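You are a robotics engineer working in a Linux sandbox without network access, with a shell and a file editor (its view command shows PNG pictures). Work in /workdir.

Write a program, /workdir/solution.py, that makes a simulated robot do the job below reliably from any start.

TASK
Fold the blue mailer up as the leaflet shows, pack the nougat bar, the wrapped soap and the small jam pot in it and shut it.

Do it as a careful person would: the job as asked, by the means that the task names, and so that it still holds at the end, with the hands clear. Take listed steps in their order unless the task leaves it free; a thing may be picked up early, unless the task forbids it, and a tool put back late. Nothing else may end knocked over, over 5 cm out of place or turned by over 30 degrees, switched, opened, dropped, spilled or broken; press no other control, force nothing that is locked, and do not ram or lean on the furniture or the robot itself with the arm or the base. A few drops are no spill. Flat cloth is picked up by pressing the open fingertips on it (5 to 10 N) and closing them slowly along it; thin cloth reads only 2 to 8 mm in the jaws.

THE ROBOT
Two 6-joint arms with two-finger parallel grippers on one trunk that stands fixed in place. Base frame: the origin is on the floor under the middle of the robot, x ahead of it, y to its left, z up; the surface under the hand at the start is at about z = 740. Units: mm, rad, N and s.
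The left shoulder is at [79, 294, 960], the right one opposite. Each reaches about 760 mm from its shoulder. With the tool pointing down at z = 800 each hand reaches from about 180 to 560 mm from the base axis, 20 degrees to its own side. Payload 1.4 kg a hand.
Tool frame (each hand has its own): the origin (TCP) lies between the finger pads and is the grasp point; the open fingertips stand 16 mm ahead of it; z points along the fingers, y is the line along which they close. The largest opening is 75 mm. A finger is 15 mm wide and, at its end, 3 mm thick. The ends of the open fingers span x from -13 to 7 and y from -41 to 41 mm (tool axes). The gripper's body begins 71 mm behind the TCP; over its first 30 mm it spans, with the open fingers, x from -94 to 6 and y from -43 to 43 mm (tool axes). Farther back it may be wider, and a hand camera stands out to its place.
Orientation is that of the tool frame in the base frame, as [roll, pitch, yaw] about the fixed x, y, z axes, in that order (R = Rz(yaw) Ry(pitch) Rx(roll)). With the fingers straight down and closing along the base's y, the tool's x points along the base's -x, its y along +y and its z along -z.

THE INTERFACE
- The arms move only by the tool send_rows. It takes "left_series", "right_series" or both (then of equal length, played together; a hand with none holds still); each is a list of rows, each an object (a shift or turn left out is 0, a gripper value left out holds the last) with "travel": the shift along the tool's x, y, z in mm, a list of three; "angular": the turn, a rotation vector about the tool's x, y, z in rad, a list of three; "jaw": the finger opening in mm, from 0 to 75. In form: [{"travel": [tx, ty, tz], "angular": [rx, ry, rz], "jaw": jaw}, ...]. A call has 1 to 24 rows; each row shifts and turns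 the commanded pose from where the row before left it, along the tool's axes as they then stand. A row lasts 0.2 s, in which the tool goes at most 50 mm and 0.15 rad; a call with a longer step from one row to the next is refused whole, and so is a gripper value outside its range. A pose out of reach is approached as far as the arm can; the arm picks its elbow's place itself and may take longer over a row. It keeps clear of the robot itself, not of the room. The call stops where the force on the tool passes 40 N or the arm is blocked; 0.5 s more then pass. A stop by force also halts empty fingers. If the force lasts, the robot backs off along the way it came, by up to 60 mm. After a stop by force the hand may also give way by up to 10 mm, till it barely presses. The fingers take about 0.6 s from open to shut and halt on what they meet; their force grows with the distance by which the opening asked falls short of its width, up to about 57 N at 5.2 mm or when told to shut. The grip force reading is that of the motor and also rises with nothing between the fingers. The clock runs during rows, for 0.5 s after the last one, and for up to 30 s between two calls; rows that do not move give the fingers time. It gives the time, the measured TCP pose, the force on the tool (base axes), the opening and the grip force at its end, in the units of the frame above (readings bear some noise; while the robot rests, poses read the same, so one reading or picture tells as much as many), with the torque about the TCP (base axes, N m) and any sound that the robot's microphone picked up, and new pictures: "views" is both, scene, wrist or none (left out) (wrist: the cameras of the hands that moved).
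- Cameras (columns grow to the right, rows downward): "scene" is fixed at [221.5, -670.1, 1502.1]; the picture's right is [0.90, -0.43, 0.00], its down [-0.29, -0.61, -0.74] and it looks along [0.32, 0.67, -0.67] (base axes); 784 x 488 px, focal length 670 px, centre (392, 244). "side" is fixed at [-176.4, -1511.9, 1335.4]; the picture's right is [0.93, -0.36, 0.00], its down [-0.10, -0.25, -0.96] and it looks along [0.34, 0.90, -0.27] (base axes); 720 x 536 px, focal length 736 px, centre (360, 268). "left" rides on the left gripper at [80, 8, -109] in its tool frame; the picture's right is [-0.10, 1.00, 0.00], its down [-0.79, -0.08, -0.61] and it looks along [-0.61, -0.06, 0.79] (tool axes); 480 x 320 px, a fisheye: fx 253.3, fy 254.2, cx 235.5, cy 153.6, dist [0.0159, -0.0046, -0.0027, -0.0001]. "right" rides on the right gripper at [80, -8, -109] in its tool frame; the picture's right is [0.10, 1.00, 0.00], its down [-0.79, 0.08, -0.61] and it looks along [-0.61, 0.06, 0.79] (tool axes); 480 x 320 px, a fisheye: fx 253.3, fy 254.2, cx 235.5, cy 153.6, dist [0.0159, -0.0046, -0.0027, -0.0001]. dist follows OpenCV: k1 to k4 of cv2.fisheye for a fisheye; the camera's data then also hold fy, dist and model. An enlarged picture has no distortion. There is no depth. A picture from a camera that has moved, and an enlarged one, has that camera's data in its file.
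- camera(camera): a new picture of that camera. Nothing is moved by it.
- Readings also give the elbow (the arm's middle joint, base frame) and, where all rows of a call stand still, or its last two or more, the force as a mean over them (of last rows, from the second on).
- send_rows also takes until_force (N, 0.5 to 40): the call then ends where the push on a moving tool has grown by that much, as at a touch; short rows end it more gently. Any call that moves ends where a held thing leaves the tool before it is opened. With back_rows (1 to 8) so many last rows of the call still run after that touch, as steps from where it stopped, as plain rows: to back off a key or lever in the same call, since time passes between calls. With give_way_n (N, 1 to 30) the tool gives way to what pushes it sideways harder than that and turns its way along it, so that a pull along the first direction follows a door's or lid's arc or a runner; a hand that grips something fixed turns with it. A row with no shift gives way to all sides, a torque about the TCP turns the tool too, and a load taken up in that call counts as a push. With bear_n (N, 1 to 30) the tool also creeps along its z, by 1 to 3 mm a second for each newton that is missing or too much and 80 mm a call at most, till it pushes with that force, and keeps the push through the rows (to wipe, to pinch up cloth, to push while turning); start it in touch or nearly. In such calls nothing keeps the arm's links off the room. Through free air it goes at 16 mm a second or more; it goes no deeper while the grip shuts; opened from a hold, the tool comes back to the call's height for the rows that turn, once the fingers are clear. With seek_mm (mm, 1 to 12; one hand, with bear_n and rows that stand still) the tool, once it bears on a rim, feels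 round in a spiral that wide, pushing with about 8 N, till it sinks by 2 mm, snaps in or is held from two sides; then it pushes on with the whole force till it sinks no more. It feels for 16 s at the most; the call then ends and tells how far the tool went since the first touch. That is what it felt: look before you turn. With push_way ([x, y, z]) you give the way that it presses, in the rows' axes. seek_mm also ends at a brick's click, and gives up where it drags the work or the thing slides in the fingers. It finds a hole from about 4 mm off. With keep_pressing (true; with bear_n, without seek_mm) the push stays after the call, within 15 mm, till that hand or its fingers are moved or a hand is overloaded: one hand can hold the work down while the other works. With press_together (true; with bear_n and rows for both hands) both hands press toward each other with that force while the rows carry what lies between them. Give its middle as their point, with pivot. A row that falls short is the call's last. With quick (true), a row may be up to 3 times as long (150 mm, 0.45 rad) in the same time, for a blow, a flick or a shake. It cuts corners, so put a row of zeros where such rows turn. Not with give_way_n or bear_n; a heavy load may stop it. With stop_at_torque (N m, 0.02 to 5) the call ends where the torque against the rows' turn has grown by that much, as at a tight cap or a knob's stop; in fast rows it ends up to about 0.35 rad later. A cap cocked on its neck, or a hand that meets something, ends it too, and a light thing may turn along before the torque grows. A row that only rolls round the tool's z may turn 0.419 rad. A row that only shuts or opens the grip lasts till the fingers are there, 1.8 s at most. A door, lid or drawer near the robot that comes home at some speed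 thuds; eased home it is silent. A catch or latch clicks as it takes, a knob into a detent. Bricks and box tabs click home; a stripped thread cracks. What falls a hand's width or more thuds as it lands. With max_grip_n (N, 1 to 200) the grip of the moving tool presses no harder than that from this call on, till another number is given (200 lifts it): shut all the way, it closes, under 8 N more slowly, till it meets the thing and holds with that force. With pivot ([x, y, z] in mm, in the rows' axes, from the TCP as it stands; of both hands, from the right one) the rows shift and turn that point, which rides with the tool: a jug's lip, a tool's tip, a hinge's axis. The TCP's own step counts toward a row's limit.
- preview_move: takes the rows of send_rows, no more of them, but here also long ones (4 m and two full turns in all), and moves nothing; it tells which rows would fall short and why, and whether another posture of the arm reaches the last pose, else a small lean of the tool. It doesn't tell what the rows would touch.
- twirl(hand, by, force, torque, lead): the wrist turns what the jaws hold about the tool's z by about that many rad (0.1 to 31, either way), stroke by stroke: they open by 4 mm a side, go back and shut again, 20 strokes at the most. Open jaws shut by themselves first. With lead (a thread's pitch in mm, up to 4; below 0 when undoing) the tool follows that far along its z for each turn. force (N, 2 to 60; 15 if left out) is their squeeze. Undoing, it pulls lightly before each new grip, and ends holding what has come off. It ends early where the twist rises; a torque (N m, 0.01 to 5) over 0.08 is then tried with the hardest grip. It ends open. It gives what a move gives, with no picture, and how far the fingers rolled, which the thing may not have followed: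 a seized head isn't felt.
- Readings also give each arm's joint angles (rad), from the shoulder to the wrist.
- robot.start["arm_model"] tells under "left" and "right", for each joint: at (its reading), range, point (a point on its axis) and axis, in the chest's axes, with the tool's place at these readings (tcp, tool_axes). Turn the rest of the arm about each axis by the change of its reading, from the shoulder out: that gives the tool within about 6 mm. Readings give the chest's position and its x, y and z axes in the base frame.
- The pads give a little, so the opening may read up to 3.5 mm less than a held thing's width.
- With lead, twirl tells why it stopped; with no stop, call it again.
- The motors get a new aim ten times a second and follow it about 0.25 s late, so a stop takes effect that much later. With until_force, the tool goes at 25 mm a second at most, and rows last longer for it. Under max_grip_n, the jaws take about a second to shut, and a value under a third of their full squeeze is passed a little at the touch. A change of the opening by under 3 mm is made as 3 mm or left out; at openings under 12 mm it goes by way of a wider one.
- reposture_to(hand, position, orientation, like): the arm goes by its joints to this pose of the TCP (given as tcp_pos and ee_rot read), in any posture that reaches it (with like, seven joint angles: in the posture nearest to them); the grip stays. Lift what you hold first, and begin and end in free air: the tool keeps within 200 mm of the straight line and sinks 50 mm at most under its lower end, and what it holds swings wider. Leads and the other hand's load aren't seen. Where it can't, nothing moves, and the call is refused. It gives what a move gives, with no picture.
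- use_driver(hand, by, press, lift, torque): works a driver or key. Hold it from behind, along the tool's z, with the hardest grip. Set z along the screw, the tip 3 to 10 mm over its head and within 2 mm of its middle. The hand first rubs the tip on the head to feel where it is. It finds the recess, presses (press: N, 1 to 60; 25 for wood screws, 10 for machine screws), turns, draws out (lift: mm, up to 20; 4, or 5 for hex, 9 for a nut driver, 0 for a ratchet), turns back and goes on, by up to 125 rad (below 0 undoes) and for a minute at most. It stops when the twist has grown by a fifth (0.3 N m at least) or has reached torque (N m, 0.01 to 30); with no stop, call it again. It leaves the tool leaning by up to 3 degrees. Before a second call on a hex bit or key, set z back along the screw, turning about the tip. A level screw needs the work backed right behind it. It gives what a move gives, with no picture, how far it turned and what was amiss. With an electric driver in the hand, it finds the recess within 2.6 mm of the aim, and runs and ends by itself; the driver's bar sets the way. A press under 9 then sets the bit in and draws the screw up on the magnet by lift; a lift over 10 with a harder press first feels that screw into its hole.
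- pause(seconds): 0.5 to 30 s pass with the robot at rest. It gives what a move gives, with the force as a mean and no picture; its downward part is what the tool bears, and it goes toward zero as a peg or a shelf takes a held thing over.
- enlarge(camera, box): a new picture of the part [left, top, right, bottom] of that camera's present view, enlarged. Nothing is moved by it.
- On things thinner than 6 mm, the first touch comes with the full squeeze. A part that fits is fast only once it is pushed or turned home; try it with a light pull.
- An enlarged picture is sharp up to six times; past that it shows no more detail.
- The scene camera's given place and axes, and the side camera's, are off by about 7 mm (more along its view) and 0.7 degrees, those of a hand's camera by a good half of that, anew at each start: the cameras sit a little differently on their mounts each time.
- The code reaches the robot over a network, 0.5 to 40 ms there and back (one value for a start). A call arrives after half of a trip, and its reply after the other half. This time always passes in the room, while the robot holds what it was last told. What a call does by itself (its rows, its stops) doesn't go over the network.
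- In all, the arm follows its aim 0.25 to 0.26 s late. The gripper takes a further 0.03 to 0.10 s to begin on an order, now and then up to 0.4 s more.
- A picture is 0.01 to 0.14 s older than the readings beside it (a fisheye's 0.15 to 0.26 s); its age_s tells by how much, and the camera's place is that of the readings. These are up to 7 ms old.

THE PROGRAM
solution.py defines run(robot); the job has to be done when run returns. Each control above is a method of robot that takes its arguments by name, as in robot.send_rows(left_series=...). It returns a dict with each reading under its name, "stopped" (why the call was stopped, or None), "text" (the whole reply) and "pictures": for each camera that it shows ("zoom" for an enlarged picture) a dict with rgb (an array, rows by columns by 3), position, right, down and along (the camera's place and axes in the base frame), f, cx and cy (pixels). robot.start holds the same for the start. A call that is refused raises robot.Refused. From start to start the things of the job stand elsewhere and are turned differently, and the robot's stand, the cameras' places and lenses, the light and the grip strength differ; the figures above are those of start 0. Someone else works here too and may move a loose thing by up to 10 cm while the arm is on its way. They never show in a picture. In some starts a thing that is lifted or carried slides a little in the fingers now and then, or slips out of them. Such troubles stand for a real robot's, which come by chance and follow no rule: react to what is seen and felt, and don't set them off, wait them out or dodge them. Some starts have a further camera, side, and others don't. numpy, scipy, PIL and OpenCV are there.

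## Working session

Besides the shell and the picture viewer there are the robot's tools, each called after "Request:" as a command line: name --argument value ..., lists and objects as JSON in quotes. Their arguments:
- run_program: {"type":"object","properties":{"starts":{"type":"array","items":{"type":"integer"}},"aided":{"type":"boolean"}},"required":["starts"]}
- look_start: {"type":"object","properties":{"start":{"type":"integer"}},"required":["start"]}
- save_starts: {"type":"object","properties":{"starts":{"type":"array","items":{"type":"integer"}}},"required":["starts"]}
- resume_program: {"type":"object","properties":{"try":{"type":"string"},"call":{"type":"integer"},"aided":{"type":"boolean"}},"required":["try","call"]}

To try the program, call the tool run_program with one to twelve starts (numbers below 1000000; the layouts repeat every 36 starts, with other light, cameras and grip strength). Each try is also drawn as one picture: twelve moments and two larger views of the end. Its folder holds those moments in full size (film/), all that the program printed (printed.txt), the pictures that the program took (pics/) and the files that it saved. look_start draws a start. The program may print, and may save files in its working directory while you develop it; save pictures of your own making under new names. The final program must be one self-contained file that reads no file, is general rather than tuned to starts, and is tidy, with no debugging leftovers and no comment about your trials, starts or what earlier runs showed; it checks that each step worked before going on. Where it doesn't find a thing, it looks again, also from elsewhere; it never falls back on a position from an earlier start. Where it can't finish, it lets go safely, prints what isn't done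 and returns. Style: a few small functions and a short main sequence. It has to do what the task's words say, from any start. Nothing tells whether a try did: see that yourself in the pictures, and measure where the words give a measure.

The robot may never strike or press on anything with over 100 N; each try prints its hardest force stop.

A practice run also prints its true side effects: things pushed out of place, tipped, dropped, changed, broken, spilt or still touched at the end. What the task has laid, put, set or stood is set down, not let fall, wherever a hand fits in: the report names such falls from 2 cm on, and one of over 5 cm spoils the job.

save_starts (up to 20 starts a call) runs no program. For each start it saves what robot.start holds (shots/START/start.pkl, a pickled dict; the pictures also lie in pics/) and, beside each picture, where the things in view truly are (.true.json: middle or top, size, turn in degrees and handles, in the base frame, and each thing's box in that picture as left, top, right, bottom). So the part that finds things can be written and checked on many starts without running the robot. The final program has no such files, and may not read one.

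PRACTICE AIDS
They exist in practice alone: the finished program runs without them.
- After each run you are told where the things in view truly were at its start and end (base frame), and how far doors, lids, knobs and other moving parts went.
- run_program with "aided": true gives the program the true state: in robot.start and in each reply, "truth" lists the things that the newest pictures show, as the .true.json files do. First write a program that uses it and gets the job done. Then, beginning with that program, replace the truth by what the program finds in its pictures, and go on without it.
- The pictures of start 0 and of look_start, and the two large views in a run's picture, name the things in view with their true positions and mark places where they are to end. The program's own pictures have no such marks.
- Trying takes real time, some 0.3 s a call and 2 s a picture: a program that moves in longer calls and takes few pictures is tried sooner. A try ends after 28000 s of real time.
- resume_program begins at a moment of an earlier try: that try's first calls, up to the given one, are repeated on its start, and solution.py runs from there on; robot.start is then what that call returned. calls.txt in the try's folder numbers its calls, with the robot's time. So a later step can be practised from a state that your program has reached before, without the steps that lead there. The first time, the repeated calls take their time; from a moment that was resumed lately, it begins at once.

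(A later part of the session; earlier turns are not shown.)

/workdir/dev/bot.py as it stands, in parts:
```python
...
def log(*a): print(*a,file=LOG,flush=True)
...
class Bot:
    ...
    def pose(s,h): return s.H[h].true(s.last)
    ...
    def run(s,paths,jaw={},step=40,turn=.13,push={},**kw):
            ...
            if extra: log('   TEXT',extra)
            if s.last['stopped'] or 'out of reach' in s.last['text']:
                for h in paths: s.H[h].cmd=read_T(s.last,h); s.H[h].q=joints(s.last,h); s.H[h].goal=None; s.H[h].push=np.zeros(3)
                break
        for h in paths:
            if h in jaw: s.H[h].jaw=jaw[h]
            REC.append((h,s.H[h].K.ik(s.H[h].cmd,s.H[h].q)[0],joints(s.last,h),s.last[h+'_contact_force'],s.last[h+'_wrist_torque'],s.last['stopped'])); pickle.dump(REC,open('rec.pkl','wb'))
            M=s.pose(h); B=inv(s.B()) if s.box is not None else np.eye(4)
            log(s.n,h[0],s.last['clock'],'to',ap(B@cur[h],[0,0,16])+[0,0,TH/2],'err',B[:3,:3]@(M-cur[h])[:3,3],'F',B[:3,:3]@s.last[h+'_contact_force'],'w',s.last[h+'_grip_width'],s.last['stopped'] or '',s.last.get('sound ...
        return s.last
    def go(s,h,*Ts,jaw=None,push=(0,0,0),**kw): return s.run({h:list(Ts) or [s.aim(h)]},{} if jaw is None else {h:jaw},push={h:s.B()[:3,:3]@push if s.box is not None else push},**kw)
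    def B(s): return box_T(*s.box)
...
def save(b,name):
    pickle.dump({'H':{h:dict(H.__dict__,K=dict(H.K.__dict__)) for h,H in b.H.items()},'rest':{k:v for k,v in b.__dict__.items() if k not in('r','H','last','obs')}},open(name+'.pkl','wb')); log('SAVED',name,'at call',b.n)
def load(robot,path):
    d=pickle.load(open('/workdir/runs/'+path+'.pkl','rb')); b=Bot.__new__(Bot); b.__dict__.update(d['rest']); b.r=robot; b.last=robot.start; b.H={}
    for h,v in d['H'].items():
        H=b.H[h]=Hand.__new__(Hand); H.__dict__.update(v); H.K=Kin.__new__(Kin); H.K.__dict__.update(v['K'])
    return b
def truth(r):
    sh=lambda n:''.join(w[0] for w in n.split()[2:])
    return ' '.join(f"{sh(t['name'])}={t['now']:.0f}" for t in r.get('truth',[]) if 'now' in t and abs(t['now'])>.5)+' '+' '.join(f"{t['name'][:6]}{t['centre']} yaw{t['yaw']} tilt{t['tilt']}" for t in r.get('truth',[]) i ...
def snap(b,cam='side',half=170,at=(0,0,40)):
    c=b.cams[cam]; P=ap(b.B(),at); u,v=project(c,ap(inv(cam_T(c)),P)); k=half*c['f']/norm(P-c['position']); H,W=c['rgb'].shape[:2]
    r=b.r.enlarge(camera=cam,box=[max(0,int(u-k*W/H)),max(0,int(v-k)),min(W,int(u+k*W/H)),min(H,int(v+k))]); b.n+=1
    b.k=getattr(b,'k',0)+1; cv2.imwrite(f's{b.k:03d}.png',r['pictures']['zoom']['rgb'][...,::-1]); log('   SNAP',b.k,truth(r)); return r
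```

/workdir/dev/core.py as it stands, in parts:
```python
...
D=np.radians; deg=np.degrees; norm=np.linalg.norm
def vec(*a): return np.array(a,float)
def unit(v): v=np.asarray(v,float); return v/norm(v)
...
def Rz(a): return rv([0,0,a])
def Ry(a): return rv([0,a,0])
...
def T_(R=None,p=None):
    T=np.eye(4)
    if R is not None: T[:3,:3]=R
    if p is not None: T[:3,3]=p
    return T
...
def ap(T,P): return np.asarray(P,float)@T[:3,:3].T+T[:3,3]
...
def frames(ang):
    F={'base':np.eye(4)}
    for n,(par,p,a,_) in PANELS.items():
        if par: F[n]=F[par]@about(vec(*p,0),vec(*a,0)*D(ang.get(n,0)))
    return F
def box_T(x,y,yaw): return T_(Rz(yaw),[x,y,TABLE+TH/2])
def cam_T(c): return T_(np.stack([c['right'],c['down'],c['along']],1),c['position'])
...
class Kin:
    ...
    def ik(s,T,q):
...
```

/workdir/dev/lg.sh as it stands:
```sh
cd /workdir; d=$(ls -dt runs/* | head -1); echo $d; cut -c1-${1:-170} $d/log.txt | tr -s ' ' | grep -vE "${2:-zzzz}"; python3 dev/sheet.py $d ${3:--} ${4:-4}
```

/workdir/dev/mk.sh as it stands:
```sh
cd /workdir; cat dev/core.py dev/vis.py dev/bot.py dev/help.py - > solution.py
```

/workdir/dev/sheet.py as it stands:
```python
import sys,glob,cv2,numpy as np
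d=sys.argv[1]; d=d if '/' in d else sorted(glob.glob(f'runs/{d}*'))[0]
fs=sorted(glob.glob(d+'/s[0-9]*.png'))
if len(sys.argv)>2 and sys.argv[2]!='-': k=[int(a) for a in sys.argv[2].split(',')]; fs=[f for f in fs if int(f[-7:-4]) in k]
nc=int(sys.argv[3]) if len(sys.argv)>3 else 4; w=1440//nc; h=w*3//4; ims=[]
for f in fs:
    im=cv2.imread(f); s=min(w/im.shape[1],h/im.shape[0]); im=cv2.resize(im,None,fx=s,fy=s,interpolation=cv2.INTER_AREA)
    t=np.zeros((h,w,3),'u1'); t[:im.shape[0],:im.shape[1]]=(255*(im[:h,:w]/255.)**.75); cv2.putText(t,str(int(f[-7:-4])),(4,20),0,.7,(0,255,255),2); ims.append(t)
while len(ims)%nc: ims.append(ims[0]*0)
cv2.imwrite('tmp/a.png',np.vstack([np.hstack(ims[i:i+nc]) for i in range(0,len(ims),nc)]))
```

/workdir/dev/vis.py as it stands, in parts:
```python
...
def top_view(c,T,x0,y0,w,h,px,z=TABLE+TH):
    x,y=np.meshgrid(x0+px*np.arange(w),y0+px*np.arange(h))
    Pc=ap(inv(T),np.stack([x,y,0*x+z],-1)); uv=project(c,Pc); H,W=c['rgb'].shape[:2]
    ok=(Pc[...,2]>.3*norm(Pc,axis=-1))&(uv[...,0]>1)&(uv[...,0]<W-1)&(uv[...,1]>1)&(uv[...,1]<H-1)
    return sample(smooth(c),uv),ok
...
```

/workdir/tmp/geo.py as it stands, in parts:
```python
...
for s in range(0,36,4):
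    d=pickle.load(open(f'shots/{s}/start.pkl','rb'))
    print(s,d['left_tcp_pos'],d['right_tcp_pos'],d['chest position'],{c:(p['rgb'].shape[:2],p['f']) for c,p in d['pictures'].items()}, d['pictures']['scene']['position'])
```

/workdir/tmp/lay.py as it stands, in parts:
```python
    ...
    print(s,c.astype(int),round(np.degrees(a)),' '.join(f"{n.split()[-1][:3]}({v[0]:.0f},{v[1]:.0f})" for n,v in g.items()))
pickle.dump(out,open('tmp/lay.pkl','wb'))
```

```bash
cd /workdir; for r in 012 013 014; do d=$(ls -d runs/${r}_*); echo == $d; sed -n '/^def run(robot)/,$p' $d/solution.py | cut -c1-220; grep -E 'SNAP|   T ' $d/log.txt | cut -c1-90 | head -12; done
```

```text
== runs/012_start6
def run(robot):
    b=load(robot,'011_start6/cal'); b.n=36
    H=b.H['left']; H.cmd=read_T(b.last,'left')
    for tilt,pre in ((.25,4),(.25,8),(0,4),(.6,4),(.6,8)):
        log('TRY',tilt,pre)
        R=orient(b,'right',(tilt,0,-1),(1,0,0)); tip(b,'right',R,(-130,-50,40),jaw=0); tip(b,'right',R,(-126,-50,8),(-126,-50,-1),step=15)
        tip(b,'right',R,(-120+pre,-50,-.5),step=3); wsnap(b,'right',[190,90,290,170])
        tip(b,'right',R,(-120+pre,-50,6),(-118+pre,-50,14),step=3); r=wsnap(b,'right',[190,90,290,170])
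        if (ang(r,'front wall') or 0)>3: break
   SNAP 1  blue m[443.0, -149.0, 741.0] yaw-97.0 tilt0
   SNAP 2  blue m[443.0, -149.0, 741.0] yaw-97.0 tilt0
   SNAP 3  blue m[445.0, -150.0, 741.0] yaw-96.0 tilt0
   SNAP 4  blue m[445.0, -150.0, 741.0] yaw-96.0 tilt0
   SNAP 5  blue m[445.0, -150.0, 741.0] yaw-96.0 tilt0
   SNAP 6  blue m[445.0, -150.0, 741.0] yaw-96.0 tilt0
   SNAP 7  blue m[445.0, -150.0, 741.0] yaw-96.0 tilt0
   SNAP 8  blue m[445.0, -150.0, 741.0] yaw-96.0 tilt0
   SNAP 9  blue m[446.0, -151.0, 741.0] yaw-96.0 tilt0
   SNAP 10  blue m[446.0, -151.0, 741.0] yaw-96.0 tilt0
== runs/013_start6
def run(robot):
    b=load(robot,'011_start6/cal')
    RL=orient(b,'left',(.1,-.7,-1),(1,0,0)); tip(b,'left',RL,(20,40,60),jaw=0); tip(b,'left',RL,(20,40,8),(20,40,0),step=15)
    tip(b,'left',RL,(-12,40,0),step=5); refit(b,'left')
    R=orient(b,'right',(.9,0,-1),(1,0,0)); tip(b,'right',R,(-150,-30,60),jaw=0); tip(b,'right',R,(-135,-30,5),(-110,-30,-18),step=8)
    S=lambda:wsnap(b,'right'); S()
    for z in(-5,5,15): tip(b,'right',R,(-105,-30,z),step=4); S()
    for a in (45,60,90,105,120):
        R=orient(b,'right',(.9+max(0,a-90)/40,0,-1),(1,0,0))
        tip(b,'right',R,arc((-56.5,-30,1.2),(-1,0),45,a,4),step=6); S()
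        tip(b,'right',R,arc((-56.5,-30,1.2),(-1,0),45,a-50 if a>60 else 8,4),step=10); S()
    b.r.pause(seconds=20); S()
   SNAP 1  blue m[430.0, -151.0, 741.0] yaw-96.0 tilt0
   SNAP 2 fw=6 blue m[430.0, -151.0, 742.0] yaw-96.0 tilt0
   SNAP 3 fw=8 bw=2 blue m[431.0, -152.0, 743.0] yaw-96.0 tilt2
   SNAP 4 fw=10 low=1 bw=4 blue m[431.0, -152.0, 745.0] yaw-96.0 tilt4
   SNAP 5 fw=11 low=1 bw=6 blue m[435.0, -155.0, 748.0] yaw-94.0 tilt6
   SNAP 6 fw=4 low=1 bw=2 blue m[436.0, -152.0, 743.0] yaw-94.0 tilt2
   SNAP 7 fw=14 low=1 bw=7 blue m[441.0, -155.0, 748.0] yaw-92.0 tilt7
   SNAP 8 fw=4 low=1 bw=2 blue m[438.0, -151.0, 744.0] yaw-94.0 tilt2
   SNAP 9 fw=15 low=1 bw=8 blue m[454.0, -156.0, 750.0] yaw-89.0 tilt8
   SNAP 10 fw=1 blue m[449.0, -153.0, 741.0] yaw-91.0 tilt0
   SNAP 11 fw=1 blue m[449.0, -153.0, 741.0] yaw-91.0 tilt0
   SNAP 12 fw=1 blue m[449.0, -153.0, 741.0] yaw-91.0 tilt0
== runs/014_start6
def run(robot):
    b=load(robot,'011_start6/cal')
    RL=orient(b,'left',(0,-.8,-1),(1,0,0)); tip(b,'left',RL,(-12,35,60),jaw=55); tip(b,'left',RL,(-12,35,10),(-12,35,-5),step=15); refit(b,'left')
    R=orient(b,'right',(.7,0,-1),(1,0,0)); tip(b,'right',R,(-150,-30,60),jaw=0); tip(b,'right',R,(-135,-30,5),(-122,-30,-8),(-114,-30,-6),step=8)
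    S=lambda:wsnap(b,'right'); S()
    for a in(10,20,30): tip(b,'right',R,arc((-56.5,-30,1.2),(-1,0),52,a,0),step=4); S()
    for a in (45,60,75,90,105,120):
        tip(b,'right',R,arc((-56.5,-30,1.2),(-1,0),48,a,0),step=6); S()
        if a>=60: tip(b,'right',R,arc((-56.5,-30,1.2),(-1,0),48,a-45,8),step=10); S()
    b.r.pause(seconds=20); S()
   SNAP 1  blue m[443.0, -150.0, 741.0] yaw-97.0 tilt0
   SNAP 2 fw=8 blue m[445.0, -151.0, 741.0] yaw-96.0 tilt0
   SNAP 3  blue m[446.0, -152.0, 741.0] yaw-96.0 tilt0
   SNAP 4  blue m[446.0, -152.0, 741.0] yaw-96.0 tilt0
   SNAP 5  blue m[446.0, -152.0, 741.0] yaw-96.0 tilt0
   SNAP 6  blue m[446.0, -152.0, 741.0] yaw-96.0 tilt0
   SNAP 7  blue m[446.0, -152.0, 741.0] yaw-96.0 tilt0
   SNAP 8  blue m[446.0, -152.0, 741.0] yaw-96.0 tilt0
   SNAP 9  blue m[446.0, -152.0, 741.0] yaw-96.0 tilt0
   SNAP 10  blue m[446.0, -152.0, 741.0] yaw-96.0 tilt0
   SNAP 11  blue m[446.0, -152.0, 741.0] yaw-96.0 tilt0
   SNAP 12  blue m[446.0, -152.0, 741.0] yaw-96.0 tilt0
```

```bash
cd /workdir
cat > dev/help.py <<'E'
U,V,Z=np.eye(3)
def at(R,pt,P): return T_(R,np.asarray(P,float)-R@np.asarray(pt,float))
def facing(z,x):
    z=unit(z); x=unit(np.asarray(x,float)-z*(z@x)); return np.stack([x,np.cross(z,x),z],1)
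def pad(sg,w): return vec(-1.5,sg*w/2,16)
END=vec(-1.5,0,16)
def mv(b,h,*Ts,**kw): return b.go(h,*[b.B()@T for T in Ts],**kw)
def wsnap(b,h,box=None):
    r=b.r.enlarge(camera=h,box=box) if box else b.r.camera(camera=h); b.n+=1
    b.k=getattr(b,'k',0)+1; cv2.imwrite(f's{b.k:03d}.png',r['pictures']['zoom' if box else h]['rgb'][...,::-1]); log('   SNAP',b.k,truth(r)); return r
def ang(r,name):
    for t in r.get('truth',[]):
        if t['name']=='blue mailer '+name: return t['now']
def tbox(r):
    t=[t for t in r.get('truth',[]) if t['name']=='blue mailer']
    return vec(*t[0]['centre'][:2],D(t[0]['yaw']+90)) if t else None
def tsync(b,cam='scene'):
    r=b.r.camera(camera=cam); b.n+=1; t=tbox(r)
    if t is not None:
        if not hasattr(b,'toff'): b.toff=b.box-t
        b.box=t+b.toff
    log('   T',truth(r)); return r
def panel(name,**a): return frames(a)[name]
E
cat > dev/ops.py <<'E'
def toggle(b,h,v,amax):
    R=lambda a:Ry(D(a))@facing(-Z,-V); p=vec(-47,v,TH/2); P=-25*Z
    mv(b,h,at(R(-2),pad(-1,72),p+28*Z),at(R(-2),pad(-1,72),p+4*Z),jaw=72)
    mv(b,h,at(R(-2),pad(-1,72),p),step=2,push=P)
    w=b.go(h,jaw=0,max_grip_n=10,push=P)[h+'_grip_width']; p=p-U*(72-w)/2
    mv(b,h,*[at(R(a),pad(-1,w),p) for a in np.linspace(0,amax,8)[1:]],push=P)
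    b.go(h,jaw=75,push=P,max_grip_n=200); mv(b,h,at(R(5),pad(-1,w),p+40*Z))
def fork(b,h,v,rest,lean=20):
    R=Ry(-D(lean))@facing(-Z,-V); edge=lambda a:ap(panel('front',front=a),[-117.7,v,-TH/2])
    d=(edge(rest)[2]+TH/2-2)/np.cos(D(lean)); pose=lambda a,w:at(R,pad(1,w)-d*Z,edge(a)); w=lambda a:d*np.tan(D(90-lean-a))+TH
    w0=w(rest)+8
    mv(b,h,T_(None,[-10,0,30])@pose(rest,w0),T_(None,[-10,0,0])@pose(rest,w0),jaw=w0); mv(b,h,pose(rest,w0-6),step=4)
    b.go(h,jaw=0,max_grip_n=12,push=-3*Z)
    mv(b,h,*[pose(a,w(a)) for a in np.linspace(rest,90-lean,9)[1:]],push=-4*Z)
E
echo 'cd /workdir; cat dev/core.py dev/vis.py dev/bot.py dev/help.py dev/ops.py - > solution.py' > dev/mk.sh
sed -i "s/s.last\['stopped'\] or '',s.last.get('sound',''))/s.last['stopped'] or '',s.last.get('sound',''),'|',truth(s.last) if h==list(paths)[-1] else '')/" dev/bot.py
sh dev/mk.sh <<'E'
def run(robot):
    b=load(robot,'008_start1/cal')
    for H in b.H.values(): H.shift[2]+=2.4
    tsync(b); log(b.toff)
    for i in range(2): toggle(b,'right',-45,24); r=tsync(b)
    save(b,'tog')
    fork(b,'right',-45,ang(r,'front wall')); snap(b); wsnap(b,'right')
E
```

```text
(no output)
```

Request:
resume_program --try "008_start1" --call 34 --aided true

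```text
start 1: the program ran to its end; ended at 85 s after 21 calls; force stops 0; side effects: none; picture: runs/024_start1/film.png
truly, at the start (base frame, mm): blue mailer middle [357.0, -116.0, 741.0], turned -90.0 degrees; nougat bar middle [606.0, 113.0, 748.0], turned 103.0 degrees; blue mailer inside top [361.0, -116.0, 743.0], turned -90.0 degrees; wrapped soap middle [484.0, 109.0, 750.0], turned -23.0 degrees; small jam pot middle [332.0, 160.0, 755.0], turned -97.0 degrees; blue mailer front wall middle [270.0, -116.0, 741.0], turned to 0.0 degrees (shut 90.0, open 0.0); blue mailer right front ear middle [271.0, -231.0, 741.0], turned to -0.0 degrees (shut 90.0, open 0.0); blue mailer right outer wall middle [356.0, -240.0, 741.0], turned to -0.0 degrees (shut 90.0, open 0.0); blue mailer left front ear middle [272.0, -1.0, 741.0], turned to -0.0 degrees (shut 90.0, open 0.0); blue mailer back wall middle [444.0, -117.0, 741.0], turned to -0.0 degrees (shut 90.0, open 0.0); blue mailer left outer wall middle [358.0, 8.0, 741.0], turned to -0.0 degrees (shut 90.0, open 0.0); blue mailer right wall top middle [356.0, -274.0, 741.0], turned to 0.0 degrees (shut 90.0, open 0.0); blue mailer right back ear middle [442.0, -232.0, 741.0], turned to 0.0 degrees (shut 90.0, open 0.0); blue mailer left wall top middle [358.0, 42.0, 741.0], turned to 0.0 degrees (shut 90.0, open 0.0); blue mailer right inner wall middle [356.0, -307.0, 741.0], turned to 0.0 degrees (shut 90.0, open 0.0); blue mailer left back ear middle [443.0, -2.0, 741.0], turned to 0.0 degrees (shut 90.0, open 0.0)
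truly, at the end (base frame, mm): blue mailer middle [363.0, -118.0, 742.0], turned -91.0 degrees; nougat bar middle [606.0, 113.0, 748.0], turned 103.0 degrees; blue mailer inside top [367.0, -118.0, 743.0], turned -91.0 degrees; wrapped soap middle [484.0, 109.0, 750.0], turned -23.0 degrees; small jam pot middle [332.0, 160.0, 755.0], turned -97.0 degrees; blue mailer front wall middle [278.0, -117.0, 749.0], turned to 14.7 degrees (shut 90.0, open 0.0); blue mailer right front ear middle [278.0, -232.0, 749.0], turned to 0.0 degrees (shut 90.0, open 0.0); blue mailer right outer wall middle [362.0, -242.0, 742.0], turned to 0.0 degrees (shut 90.0, open 0.0); blue mailer right wall top middle [362.0, -276.0, 742.0], turned to -0.0 degrees (shut 90.0, open 0.0); blue mailer left front ear middle [280.0, -2.0, 749.0], turned to 0.0 degrees (shut 90.0, open 0.0); blue mailer right inner wall middle [361.0, -309.0, 742.0], turned to -0.0 degrees (shut 90.0, open 0.0); blue mailer back wall middle [451.0, -119.0, 742.0], turned to -0.0 degrees (shut 90.0, open 0.0); blue mailer right back ear middle [448.0, -234.0, 742.0], turned to 0.0 degrees (shut 90.0, open 0.0); blue mailer left outer wall middle [365.0, 6.0, 742.0], turned to 0.0 degrees (shut 90.0, open 0.0); blue mailer left wall top middle [365.0, 40.0, 742.0], turned to -0.0 degrees (shut 90.0, open 0.0); blue mailer left back ear middle [450.0, -4.0, 742.0], turned to 0.0 degrees (shut 90.0, open 0.0)
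truly, parts that move: blue mailer front wall turns from 90 (shut) to 0 (open) degrees: 0 at the start, 0 to 38.3 on the way, 14.7 at the end; blue mailer right front ear turns from 90 (shut) to 0 (open) degrees: -0 at the start, -0 to -0 on the way, 0 at the end; blue mailer right outer wall turns from 90 (shut) to 0 (open) degrees: -0 at the start, -0 to -0 on the way, 0 at the end; blue mailer left front ear turns from 90 (shut) to 0 (open) degrees: -0 at the start, -0 to -0 on the way, 0 at the end; blue mailer back wall turns from 90 (shut) to 0 (open) degrees: -0 at the start, -0.1 to -0 on the way, -0 at the end; blue mailer left outer wall turns from 90 (shut) to 0 (open) degrees: -0 at the start, -0 to -0 on the way, 0 at the end; blue mailer right wall top turns from 90 (shut) to 0 (open) degrees: 0 at the start, 0 to 0 on the way, -0 at the end; blue mailer right back ear turns from 90 (shut) to 0 (open) degrees: 0 at the start, 0 to 0 on the way, 0 at the end
```

```bash
cd /workdir; sh dev/lg.sh 210 zzz - 2
```

```text
runs/024_start1
 T blue m[357.0, -116.0, 741.0] yaw-90.0 tilt0
[ 2.2 1.2 -0. ]
36 r 55.8 to [-83. -46.5 5.2] err [-0.9 -0.5 0.1] F [-0.1 -2.1 1.6] w 72.0 | blue m[357.0, -116.0, 741.0] yaw-90.0 tilt0
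37 r 56.8 to [-83. -46.5 1.2] err [-4.6 -0.3 -3.3] F [-4.2 0.5 29. ] w 71.5 | blue m[357.0, -116.0, 741.0] yaw-90.0 tilt0
38 r 62.3 to [-83. -46.5 1.2] err [-2.9 -0.1 -3.2] F [-3. 1.2 28.3] w 67.4 | blue m[357.0, -116.0, 741.0] yaw-90.0 tilt0
39 r 64.7 to [-80.1 -46.5 16.2] err [ 0.5 0.4 -2.1] F [-2.5 2.9 30.5] w 64.6 | fw=29 blue m[357.0, -116.0, 741.0] yaw-90.0 tilt0
40 r 65.7 to [-80.1 -46.5 16.2] err [-3.8 -0.2 -0.4] F [-1.9 4.2 30.8] w 73.2 | fw=9 blue m[357.0, -116.0, 741.0] yaw-90.0 tilt0
41 r 66.9 to [-82.9 -46.5 45.4] err [-0.6 -0.1 -0.9] F [-0.4 -1.3 0.4] w 74.6 | fw=9 blue m[357.0, -116.0, 742.0] yaw-90.0 tilt0
 T fw=9 blue m[357.0, -116.0, 742.0] yaw-90.0 tilt0
43 r 67.9 to [-83. -46.5 5.2] err [-0.5 1. 0.8] F [-0.6 -1.1 1.6] w 71.5 | fw=9 blue m[357.0, -116.0, 742.0] yaw-90.0 tilt0
44 r 68.8 to [-83. -46.5 1.2] err [-4.4 0.5 -2.6] F [-4.2 2.6 28.6] w 71.3 | fw=9 blue m[357.0, -116.0, 741.0] yaw-90.0 tilt0
45 r 74.3 to [-83. -46.5 1.2] err [-2.4 0.6 -2.8] F [-4.4 3. 28.2] w 66.5 | fw=9 blue m[357.0, -116.0, 741.0] yaw-90.0 tilt0
46 r 76.8 to [-80.1 -46.5 16. ] err [ 0.8 0.9 -2.4] F [-1.1 3.1 30.7] w 64.3 | fw=38 blue m[357.0, -116.0, 741.0] yaw-90.0 tilt0
47 r 77.7 to [-80.1 -46.5 16. ] err [-2.7 0.7 -0.3] F [-2. 3.5 31.8] w 73.7 | fw=14 blue m[357.0, -116.0, 741.0] yaw-90.0 tilt0
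48 r 78.9 to [-82.9 -46.5 45.4] err [-1.5 0.2 -0.5] F [ 2.5 0.6 -0.7] w 74.9 | fw=14 blue m[357.0, -116.0, 742.0] yaw-90.0 tilt0
 T fw=14 blue m[357.0, -116.0, 742.0] yaw-90.0 tilt0
SAVED tog at call 49
50 r 80.5 to [-106.9 -46.5 7.3] err [-0.4 -0.6 -0.8] F [-1.2 1.1 2.9] w 31.4 | fw=14 blue m[357.0, -116.0, 742.0] yaw-90.0 tilt0
51 r 81.4 to [-99.7 -46.5 6.3] err [-3.1 -0.9 -0.9] F [-4.7 0.7 6.7] w 31.4 | fw=14 blue m[357.0, -116.0, 742.0] yaw-90.0 tilt0
52 r 82.7 to [-99.7 -46.5 6.3] err [-2.4 -1.3 -1.1] F [-2. 2.5 0.8] w 21.6 | fw=11 blue m[358.0, -118.0, 742.0] yaw-91.0 tilt0
53 r 84.9 to [-72.7 -46.5 45.7] err [-5.3 -0.2 -4.1] F [-1.5 -0. -0.7] w 0.0 | fw=15 blue m[363.0, -118.0, 742.0] yaw-91.0 tilt0
 SNAP 1 fw=15 blue m[363.0, -118.0, 742.0] yaw-91.0 tilt0
 SNAP 2 fw=15 blue m[363.0, -118.0, 742.0] yaw-91.0 tilt0
```

```bash
cd /workdir; cat > dev/ops2.py <<'E'
E
sh dev/mk.sh <<'E'
def run(robot):
    b=load(robot,'024_start1/tog'); h='right'; v=-45; lean=25; rest=14
    R=Ry(-D(lean))@facing(-Z,-V); edge=lambda a:ap(panel('front',front=a),[-117.7,v,-TH/2])
    d=(edge(rest)[2]+TH/2-2)/np.cos(D(lean)); pose=lambda a,w:at(R,pad(1,w)-d*Z,edge(a)); w=lambda a:d*np.tan(D(90-lean-a))+TH
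    w0=w(rest)+8; log(d,w0)
    mv(b,h,T_(None,[-10,0,30])@pose(rest,w0),T_(None,[-10,0,1])@pose(rest,w0),jaw=w0); mv(b,h,T_(None,[2,0,0])@pose(rest,w0),step=4); S=lambda:snap(b,half=45,at=(-90,-45,25)); S()
    b.go(h,jaw=0,max_grip_n=12,push=-3*Z); S()
    for a in (14,18,24,32,42,54,65):
        mv(b,h,pose(a,w(a)),push=-5*Z,step=3); log(a,w(a))
        if a in(18,32): S()
E
```

```text
(no output)
```

Request:
resume_program --try "024_start1" --call 49 --aided true

```text
start 1: the program ran to its end; ended at 95 s after 14 calls; force stops 0; side effects: gift mailer front is still touched; picture: runs/025_start1/film.png
truly, at the start (base frame, mm): blue mailer middle [357.0, -116.0, 741.0], turned -90.0 degrees; nougat bar middle [606.0, 113.0, 748.0], turned 103.0 degrees; blue mailer inside top [361.0, -116.0, 743.0], turned -90.0 degrees; wrapped soap middle [484.0, 109.0, 750.0], turned -23.0 degrees; small jam pot middle [332.0, 160.0, 755.0], turned -97.0 degrees; blue mailer front wall middle [270.0, -116.0, 741.0], turned to 0.0 degrees (shut 90.0, open 0.0); blue mailer right front ear middle [271.0, -231.0, 741.0], turned to -0.0 degrees (shut 90.0, open 0.0); blue mailer right outer wall middle [356.0, -240.0, 741.0], turned to -0.0 degrees (shut 90.0, open 0.0); blue mailer left front ear middle [272.0, -1.0, 741.0], turned to -0.0 degrees (shut 90.0, open 0.0); blue mailer back wall middle [444.0, -117.0, 741.0], turned to -0.0 degrees (shut 90.0, open 0.0); blue mailer left outer wall middle [358.0, 8.0, 741.0], turned to -0.0 degrees (shut 90.0, open 0.0); blue mailer right wall top middle [356.0, -274.0, 741.0], turned to 0.0 degrees (shut 90.0, open 0.0); blue mailer right back ear middle [442.0, -232.0, 741.0], turned to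 0.0 degrees (shut 90.0, open 0.0); blue mailer left wall top middle [358.0, 42.0, 741.0], turned to 0.0 degrees (shut 90.0, open 0.0); blue mailer right inner wall middle [356.0, -307.0, 741.0], turned to 0.0 degrees (shut 90.0, open 0.0); blue mailer left back ear middle [443.0, -2.0, 741.0], turned to 0.0 degrees (shut 90.0, open 0.0)
truly, at the end (base frame, mm): blue mailer middle [374.0, -121.0, 749.0], turned -92.0 degrees; nougat bar middle [606.0, 113.0, 748.0], turned 103.0 degrees; blue mailer inside top [378.0, -121.0, 750.0], turned -92.0 degrees; wrapped soap middle [484.0, 109.0, 750.0], turned -23.0 degrees; small jam pot middle [332.0, 160.0, 755.0], turned -97.0 degrees; blue mailer front wall middle [293.0, -118.0, 772.0], turned to 29.1 degrees (shut 90.0, open 0.0); blue mailer right front ear middle [290.0, -233.0, 771.0], turned to 0.0 degrees (shut 90.0, open 0.0); blue mailer right outer wall middle [370.0, -245.0, 749.0], turned to 0.1 degrees (shut 90.0, open 0.0); blue mailer right wall top middle [369.0, -278.0, 749.0], turned to -0.0 degrees (shut 90.0, open 0.0); blue mailer left front ear middle [297.0, -3.0, 771.0], turned to 0.0 degrees (shut 90.0, open 0.0); blue mailer right inner wall middle [368.0, -312.0, 749.0], turned to -0.0 degrees (shut 90.0, open 0.0); blue mailer back wall middle [461.0, -123.0, 743.0], turned to 3.5 degrees (shut 90.0, open 0.0); blue mailer left outer wall middle [378.0, 3.0, 749.0], turned to -0.0 degrees (shut 90.0, open 0.0); blue mailer right back ear middle [456.0, -238.0, 743.0], turned to 0.1 degrees (shut 90.0, open 0.0); blue mailer left wall top middle [379.0, 37.0, 749.0], turned to 0.0 degrees (shut 90.0, open 0.0); blue mailer left back ear middle [463.0, -8.0, 743.0], turned to 0.0 degrees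 (shut 90.0, open 0.0)
truly, parts that move: blue mailer front wall turns from 90 (shut) to 0 (open) degrees: 0 at the start, 0 to 38.3 on the way, 29.1 at the end; blue mailer right front ear turns from 90 (shut) to 0 (open) degrees: -0 at the start, -0 to -0 on the way, 0 at the end; blue mailer right outer wall turns from 90 (shut) to 0 (open) degrees: -0 at the start, -0 to 0.1 on the way, 0.1 at the end; blue mailer left front ear turns from 90 (shut) to 0 (open) degrees: -0 at the start, -0 to -0 on the way, 0 at the end; blue mailer back wall turns from 90 (shut) to 0 (open) degrees: -0 at the start, -0 to 3.5 on the way, 3.5 at the end; blue mailer left outer wall turns from 90 (shut) to 0 (open) degrees: -0 at the start, -0 to -0 on the way, -0 at the end; blue mailer right wall top turns from 90 (shut) to 0 (open) degrees: 0 at the start, 0 to 0 on the way, -0 at the end; blue mailer right back ear turns from 90 (shut) to 0 (open) degrees: 0 at the start, 0 to 0.1 on the way, 0.1 at the end
```

```bash
cd /workdir; sh dev/lg.sh 150 zzz - 2
```

```text
runs/025_start1
14.170407158087595 27.99899550646631
 TEXT ["right hand out of reach, approached as far as the arm can: row 6 (row 6: the arm would meet the robot's body; short by 25.0 mm and 0.0 rad)"
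50 r 80.7 to [-107.5 -46.5 8.9] err [ 1.4 0.4 25.8] F [-0.4 -1.2 0.2] w 28.3 | fw=14 blue m[357.0, -116.0, 742.0] yaw-90.0 tilt0
51 r 82.8 to [-95.5 -46.5 7.9] err [-0.7 -0.9 -0.1] F [-1. 0.6 2.6] w 28.3 | fw=14 blue m[359.0, -116.0, 742.0] yaw-90.0 tilt0
 SNAP 1 fw=14 blue m[359.0, -116.0, 742.0] yaw-90.0 tilt0
53 r 84.1 to [-95.5 -46.5 7.9] err [-1.4 -1.2 -1.4] F [0.3 0.7 1.9] w 19.2 | fw=14 blue m[363.0, -117.0, 742.0] yaw-90.0 tilt0
 SNAP 2 fw=14 blue m[363.0, -117.0, 742.0] yaw-90.0 tilt0
55 r 85.6 to [-101.1 -46.5 6.2] err [ 0.5 0.4 -0.3] F [0.9 0.2 5.7] w 18.2 | fw=13 blue m[362.0, -118.0, 742.0] yaw-91.0 tilt0
14 19.99899550646631
56 r 87.0 to [-101.1 -46.5 9.9] err [ 0.8 -0.4 -0.8] F [-0.1 0.4 1.2] w 16.6 | fw=16 blue m[361.0, -118.0, 742.0] yaw-91.0 tilt0
18 17.695901244642926
 SNAP 3 fw=16 blue m[361.0, -118.0, 742.0] yaw-91.0 tilt0
58 r 88.5 to [-100.2 -46.5 15.3] err [-1.8 -0.6 -2.1] F [0.2 0.6 0.8] w 14.6 | fw=20 blue m[358.0, -118.0, 741.0] yaw-91.0 tilt0
24 14.818147011981674
59 r 90.2 to [-97.8 -46.5 22.3] err [-2.9 -0.3 -3.5] F [-0.5 -0.5 -1.8] w 12.5 | fw=26 blue m[359.0, -118.0, 742.0] yaw-91.0 tilt0
32 11.702370007162441
 SNAP 4 fw=26 blue m[359.0, -118.0, 742.0] yaw-91.0 tilt0
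61 r 92.0 to [-93. -46.5 30.2] err [-4.4 -0.4 -3.5] F [-1.2 0.3 -0.1] w 10.6 | fw=30 bw=1 blue m[360.0, -118.0, 743.0] yaw-91.0 tilt2
42 8.5149809740445
62 r 93.4 to [-85.1 -46.5 38.3] err [-5.5 -0.8 -4. ] F [-0.2 1.1 -1. ] w 10.1 | fw=30 bw=3 blue m[366.0, -119.0, 747.0] yaw-92.0 tilt4
54 5.254448123996406
63 r 94.7 to [-76.4 -46.5 43.9] err [-5.2 -2.2 -4.8] F [-1.1 -0. -1.8] w 9.8 | fw=29 bw=4 blue m[374.0, -121.0, 749.0] yaw-92.0 tilt6
65 2.5
```

View /workdir/tmp/a.png

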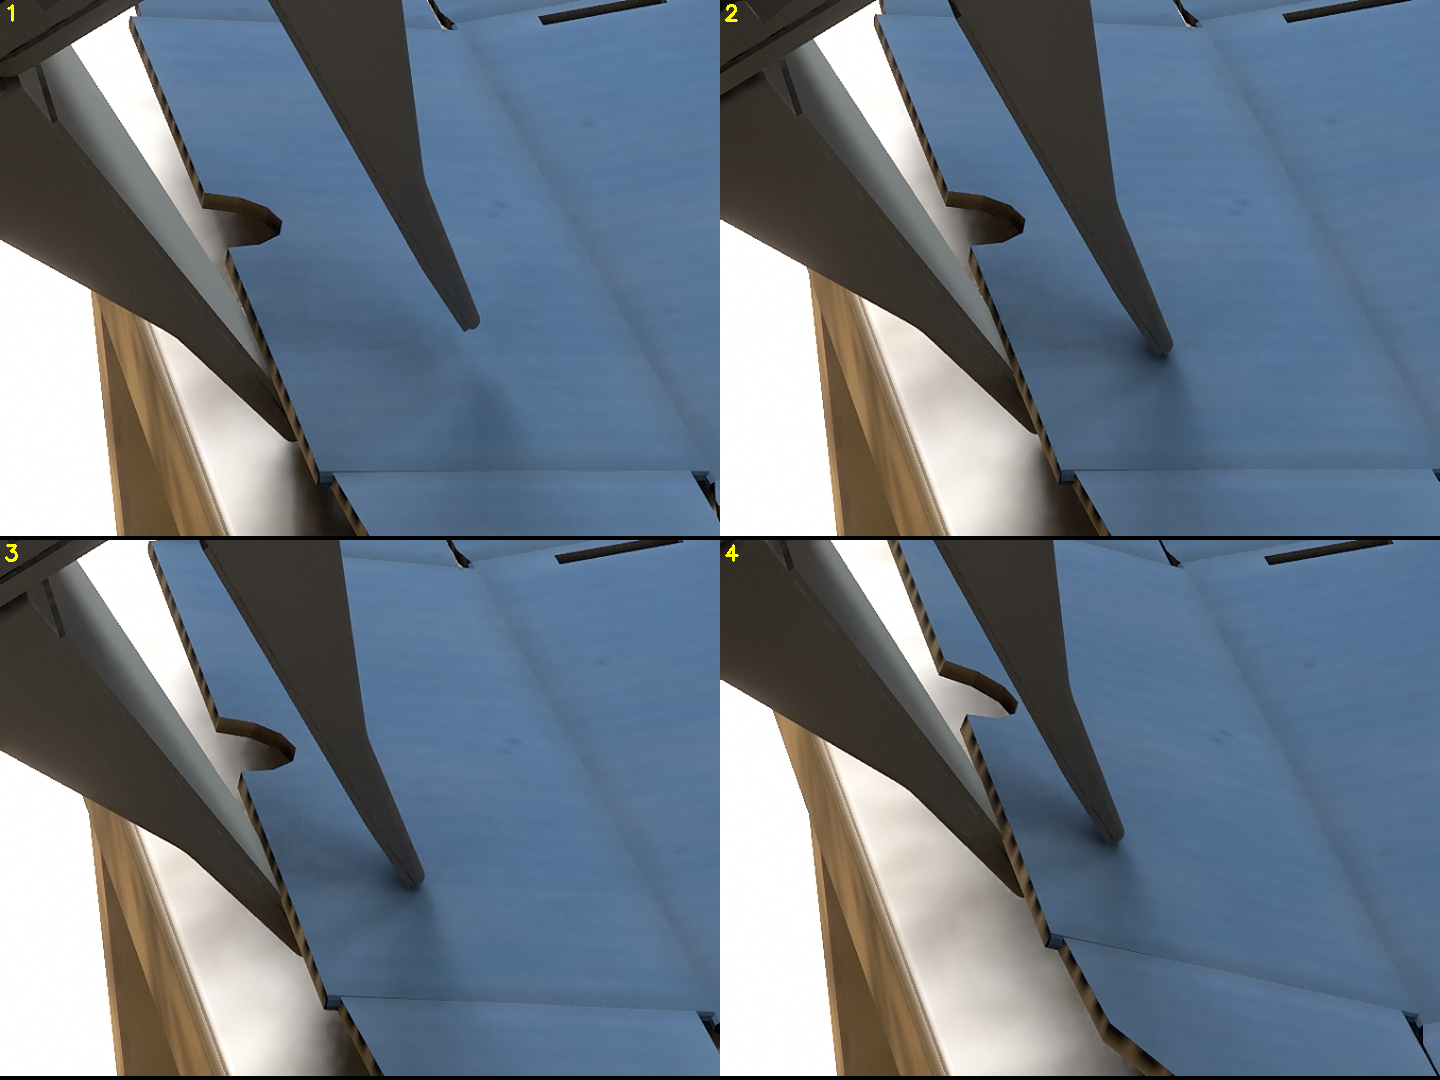

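```bash
cd /workdir; cat > tmp/tops.py <<'E'
exec(open('dev/core.py').read()); exec(open('dev/vis.py').read())
import sys
L=pickle.load(open('tmp/lay.pkl','rb')); ims=[]
for s in map(int,sys.argv[1].split(',')):
    st=pickle.load(open(f'shots/{s}/start.pkl','rb')); px=3.;w,h=290,400; out=np.zeros((h,w,3),'f4')
    for n in('side','left','right','scene'):
        if n in st['pictures']:
            c=st['pictures'][n]; f,ok=top_view(c,cam_T(c),50,-750,w,h,px); out[ok]=f[ok]
    im=np.ascontiguousarray(out.astype('u1').transpose(1,0,2)[::-1,::-1,::-1])
    P=lambda x,y:(int(h-1-(y+750)/px),int(w-1-(x-50)/px))
    for x in(200,400,600): cv2.line(im,P(x,-750),P(x,450),(0,255,255),1)
    cv2.line(im,P(50,0),P(920,0),(0,255,255),1); cv2.putText(im,str(s),(4,20),0,.7,(0,0,255),2); ims.append(im)
cv2.imwrite('tmp/a.png',np.vstack([np.hstack(ims[i:i+3]) for i in range(0,len(ims),3)]))
E
python3 tmp/tops.py 9,27,24,14,23,3,10,21,18
```

```text
(no output)
```

View /workdir/tmp/a.png

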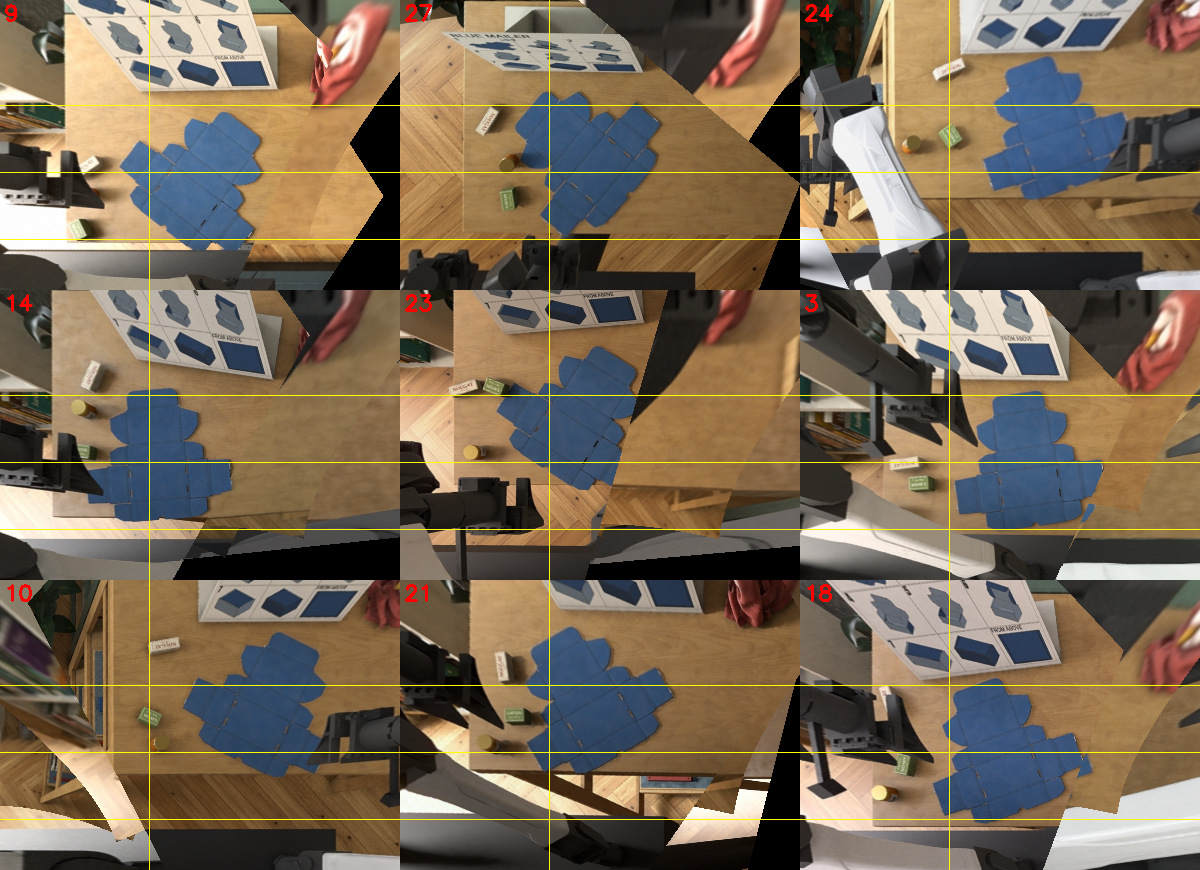

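```bash
cd /workdir
cat > tmp/room.py <<'E'
exec(open('dev/core.py').read()); exec(open('dev/help.py').read())
L=pickle.load(open('tmp/lay.pkl','rb')); SZ={'nougat bar':(85,30),'wrapped soap':(58,40),'small jam pot':(40,40)}
def pts(c,yaw,sz):
    return np.array([[a*sz[0]/2,b*sz[1]/2] for a in(-1,-.5,0,.5,1) for b in(-1,1)])@Rz(D(yaw))[:2,:2].T+c[:2]
def clear(s,x,y,yaw):
    P=np.vstack([pts(np.array(c),w,SZ[n]) for n,(c,w) in L[s][2].items()]); Q=(P-[x,y])@Rz(D(yaw))[:2,:2]
    return np.hypot(np.maximum(abs(Q[:,0])-58,0),np.maximum(abs(Q[:,1])-222,0)).min()
for yaw in(0,-20,-35,-50):
    ys=[next(y for y in range(0,-500,-5) if all(clear(s,425,yy,yaw)>18 for yy in range(y,-400,-10))) for s in L]; print(yaw,sorted(ys))
st=pickle.load(open('shots/6/start.pkl','rb')); K=Kin(st,'left')
for x,y,yaw in((425,-280,-35),(425,-250,-35),(425,-200,-25),(425,-150,-20),(425,-280,-50)):
    B=box_T(x,y,D(yaw)); out=[]
    for lean in(20,25,30,35,40,45):
        T=B@at(Ry(-D(lean))@facing(-Z,-U),END,(0,70,20)); q,e=K.ik(T,vec(.8,1,1.2,.5,1.57,0)); out.append((lean,round(e),round(q[2],2)))
    print(x,y,yaw,out)
E
python3 tmp/room.py
```

```text
0 [-300, -290, -285, -260, -245, -240, -240, -215, -215, -210, -210, -210, -185, -180, -165, -165, -165, -160, -155, -145, -145, -145, -140, -130, -120, -105, -100, -100, -95, -80, -70, -65, -65, -60, -35, -30]
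-20 [-300, -280, -265, -260, -240, -240, -220, -220, -220, -210, -210, -190, -185, -180, -180, -165, -150, -145, -145, -140, -135, -135, -130, -115, -105, -105, -105, -100, -85, -85, -80, -75, -70, -60, -25, -15]
-35 [-260, -255, -250, -230, -230, -225, -220, -215, -215, -210, -200, -185, -170, -160, -155, -145, -140, -140, -135, -125, -125, -110, -105, -100, -95, -95, -95, -80, -75, -65, -60, -40, -20, -15, 0, 0]
-50 [-240, -220, -205, -205, -200, -200, -195, -190, -190, -170, -150, -140, -135, -130, -125, -125, -115, -105, -100, -100, -100, -100, -90, -85, -70, -70, -50, -40, -35, -35, -20, -20, -10, 0, 0, 0]
425 -280 -35 [(20, 83, np.float64(0.2)), (25, 64, np.float64(0.2)), (30, 46, np.float64(0.2)), (35, 28, np.float64(0.2)), (40, 0, np.float64(0.32)), (45, 0, np.float64(0.78))]
425 -250 -35 [(20, 62, np.float64(0.2)), (25, 43, np.float64(0.2)), (30, 21, np.float64(0.06)), (35, 0, np.float64(0.52)), (40, 0, np.float64(0.86)), (45, 0, np.float64(1.07))]
425 -200 -25 [(20, 14, np.float64(0.03)), (25, 0, np.float64(0.62)), (30, 0, np.float64(0.92)), (35, 0, np.float64(1.12)), (40, 0, np.float64(1.28)), (45, 0, np.float64(1.41))]
425 -150 -20 [(20, 0, np.float64(0.92)), (25, 0, np.float64(1.13)), (30, 0, np.float64(1.29)), (35, 0, np.float64(1.43)), (40, 0, np.float64(1.56)), (45, 0, np.float64(1.67))]
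425 -280 -50 [(20, 96, np.float64(0.2)), (25, 77, np.float64(0.2)), (30, 58, np.float64(0.2)), (35, 40, np.float64(0.2)), (40, 20, np.float64(0.27)), (45, 0, np.float64(0.59))]
```

```bash
cd /workdir; cat > tmp/air.py <<'E'
exec(open('dev/core.py').read()); exec(open('dev/help.py').read())
import itertools
st=pickle.load(open('shots/6/start.pkl','rb')); K={h:Kin(st,h) for h in('left','right')}
def margin(h,Ts):
    k=K[h]; d=Ts[0][:2,3]-k.pt[0][:2]; best=None
    for q6 in(-1.2,1.2):
        q=vec((-1 if h=='left' else 1)*np.arctan2(d[1],d[0]),.3,1.7,.3,1.57,q6); Q=[];E=0
        for T in Ts: q,e=k.ik(T,q); Q.append(q); E=max(E,e)
        Q=np.array(Q); m=np.minimum(Q-k.lim[:,0],k.lim[:,1]-Q).min(0); m[2]-=.3
        r=(m.min()-E,Q.min(0),Q.max(0))
        if best is None or r[0]>best[0]: best=r
    return best
out=[]
for x,y,z,yaw in itertools.product((280,320,360),(-140,-80,-20),(940,990),(0,20,40)):
    lam=15; W=T_(Rz(D(yaw)),[x,y,z])   # hinge frame
    def base(beta): return W@T_(Ry(-D(beta)))@T_(None,[56.5,0,0])
    A=base(0)@panel('front',front=90-lam)@at(Rz(D(25))@facing(U,-V),END,(-86,-45,0))
    G=at(facing(-V,-U),END,(88,105,0))
    P1=[base(b)@G for b in range(-40,71,22)]+[base(b)@G for b in range(48,-20,-22)]+[base(-20)@panel('back',back=a)@G for a in range(0,161,20)]
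    a=margin('right',[A]); l=margin('left',P1); out.append((min(a[0],l[0]),x,y,z,yaw,round(a[0],2),round(l[0],2),l[1],l[2]))
for o in sorted(out,key=lambda o:-o[0])[:10]: print(*o[1:])
print(A)
E
python3 tmp/air.py
```

```text
280 -20 940 0 0.72 -18.26 [ 0.1 -0.1  2.1 -1.5  0.1 -0.9] [ 0.1  1.1  2.7 -0.7  0.1  2.1]
280 -80 940 0 0.6 -26.55 [ 0.2 -0.1  2.  -1.5  0.2 -0.9] [ 0.3  1.1  2.6 -0.7  0.3  2.1]
360 -20 990 20 0.39 -28.01 [-0.  -0.3  2.2 -1.5  0.3 -0.9] [ 0.1  0.9  2.7 -0.4  0.5  2.1]
360 -80 990 20 0.33 -33.6 [ 0.1 -0.2  2.2 -1.5  0.5 -0.9] [ 0.4  0.9  2.7 -0.4  0.7  2.1]
280 -20 990 0 0.54 -35.2 [ 0.1 -0.2  2.1 -1.5  0.1 -0.9] [ 0.1  0.9  2.7 -0.4  0.1  2.1]
280 -140 940 0 0.54 -36.78 [ 0.4  0.   1.9 -1.5  0.4 -0.9] [ 0.5  1.2  2.5 -0.7  0.5  2.1]
360 -140 990 20 0.23 -37.49 [ 0.3 -0.1  2.1 -1.5  0.6 -0.9] [ 0.6  0.9  2.6 -0.5  0.9  2.1]
360 -20 940 0 0.73 -38.34 [ 0.1  0.2  1.6 -1.4  0.1 -0.9] [ 0.1  1.2  2.3 -0.7  0.1  2.1]
360 -20 990 0 0.52 -38.34 [ 0.1  0.1  1.6 -1.3  0.1 -0.9] [ 0.1  1.   2.3 -0.5  0.1  2.1]
320 -20 990 0 0.54 -39.05 [ 0.1 -0.1  1.9 -1.4  0.1 -0.9] [ 0.1  1.   2.5 -0.5  0.1  2.1]
[[   0.7   -0.7   -0.1  385.5]
 [  -0.6   -0.6    0.5  -67.9]
 [  -0.4   -0.3   -0.9 1031.9]
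 [   0.     0.     0.     1. ]]
```

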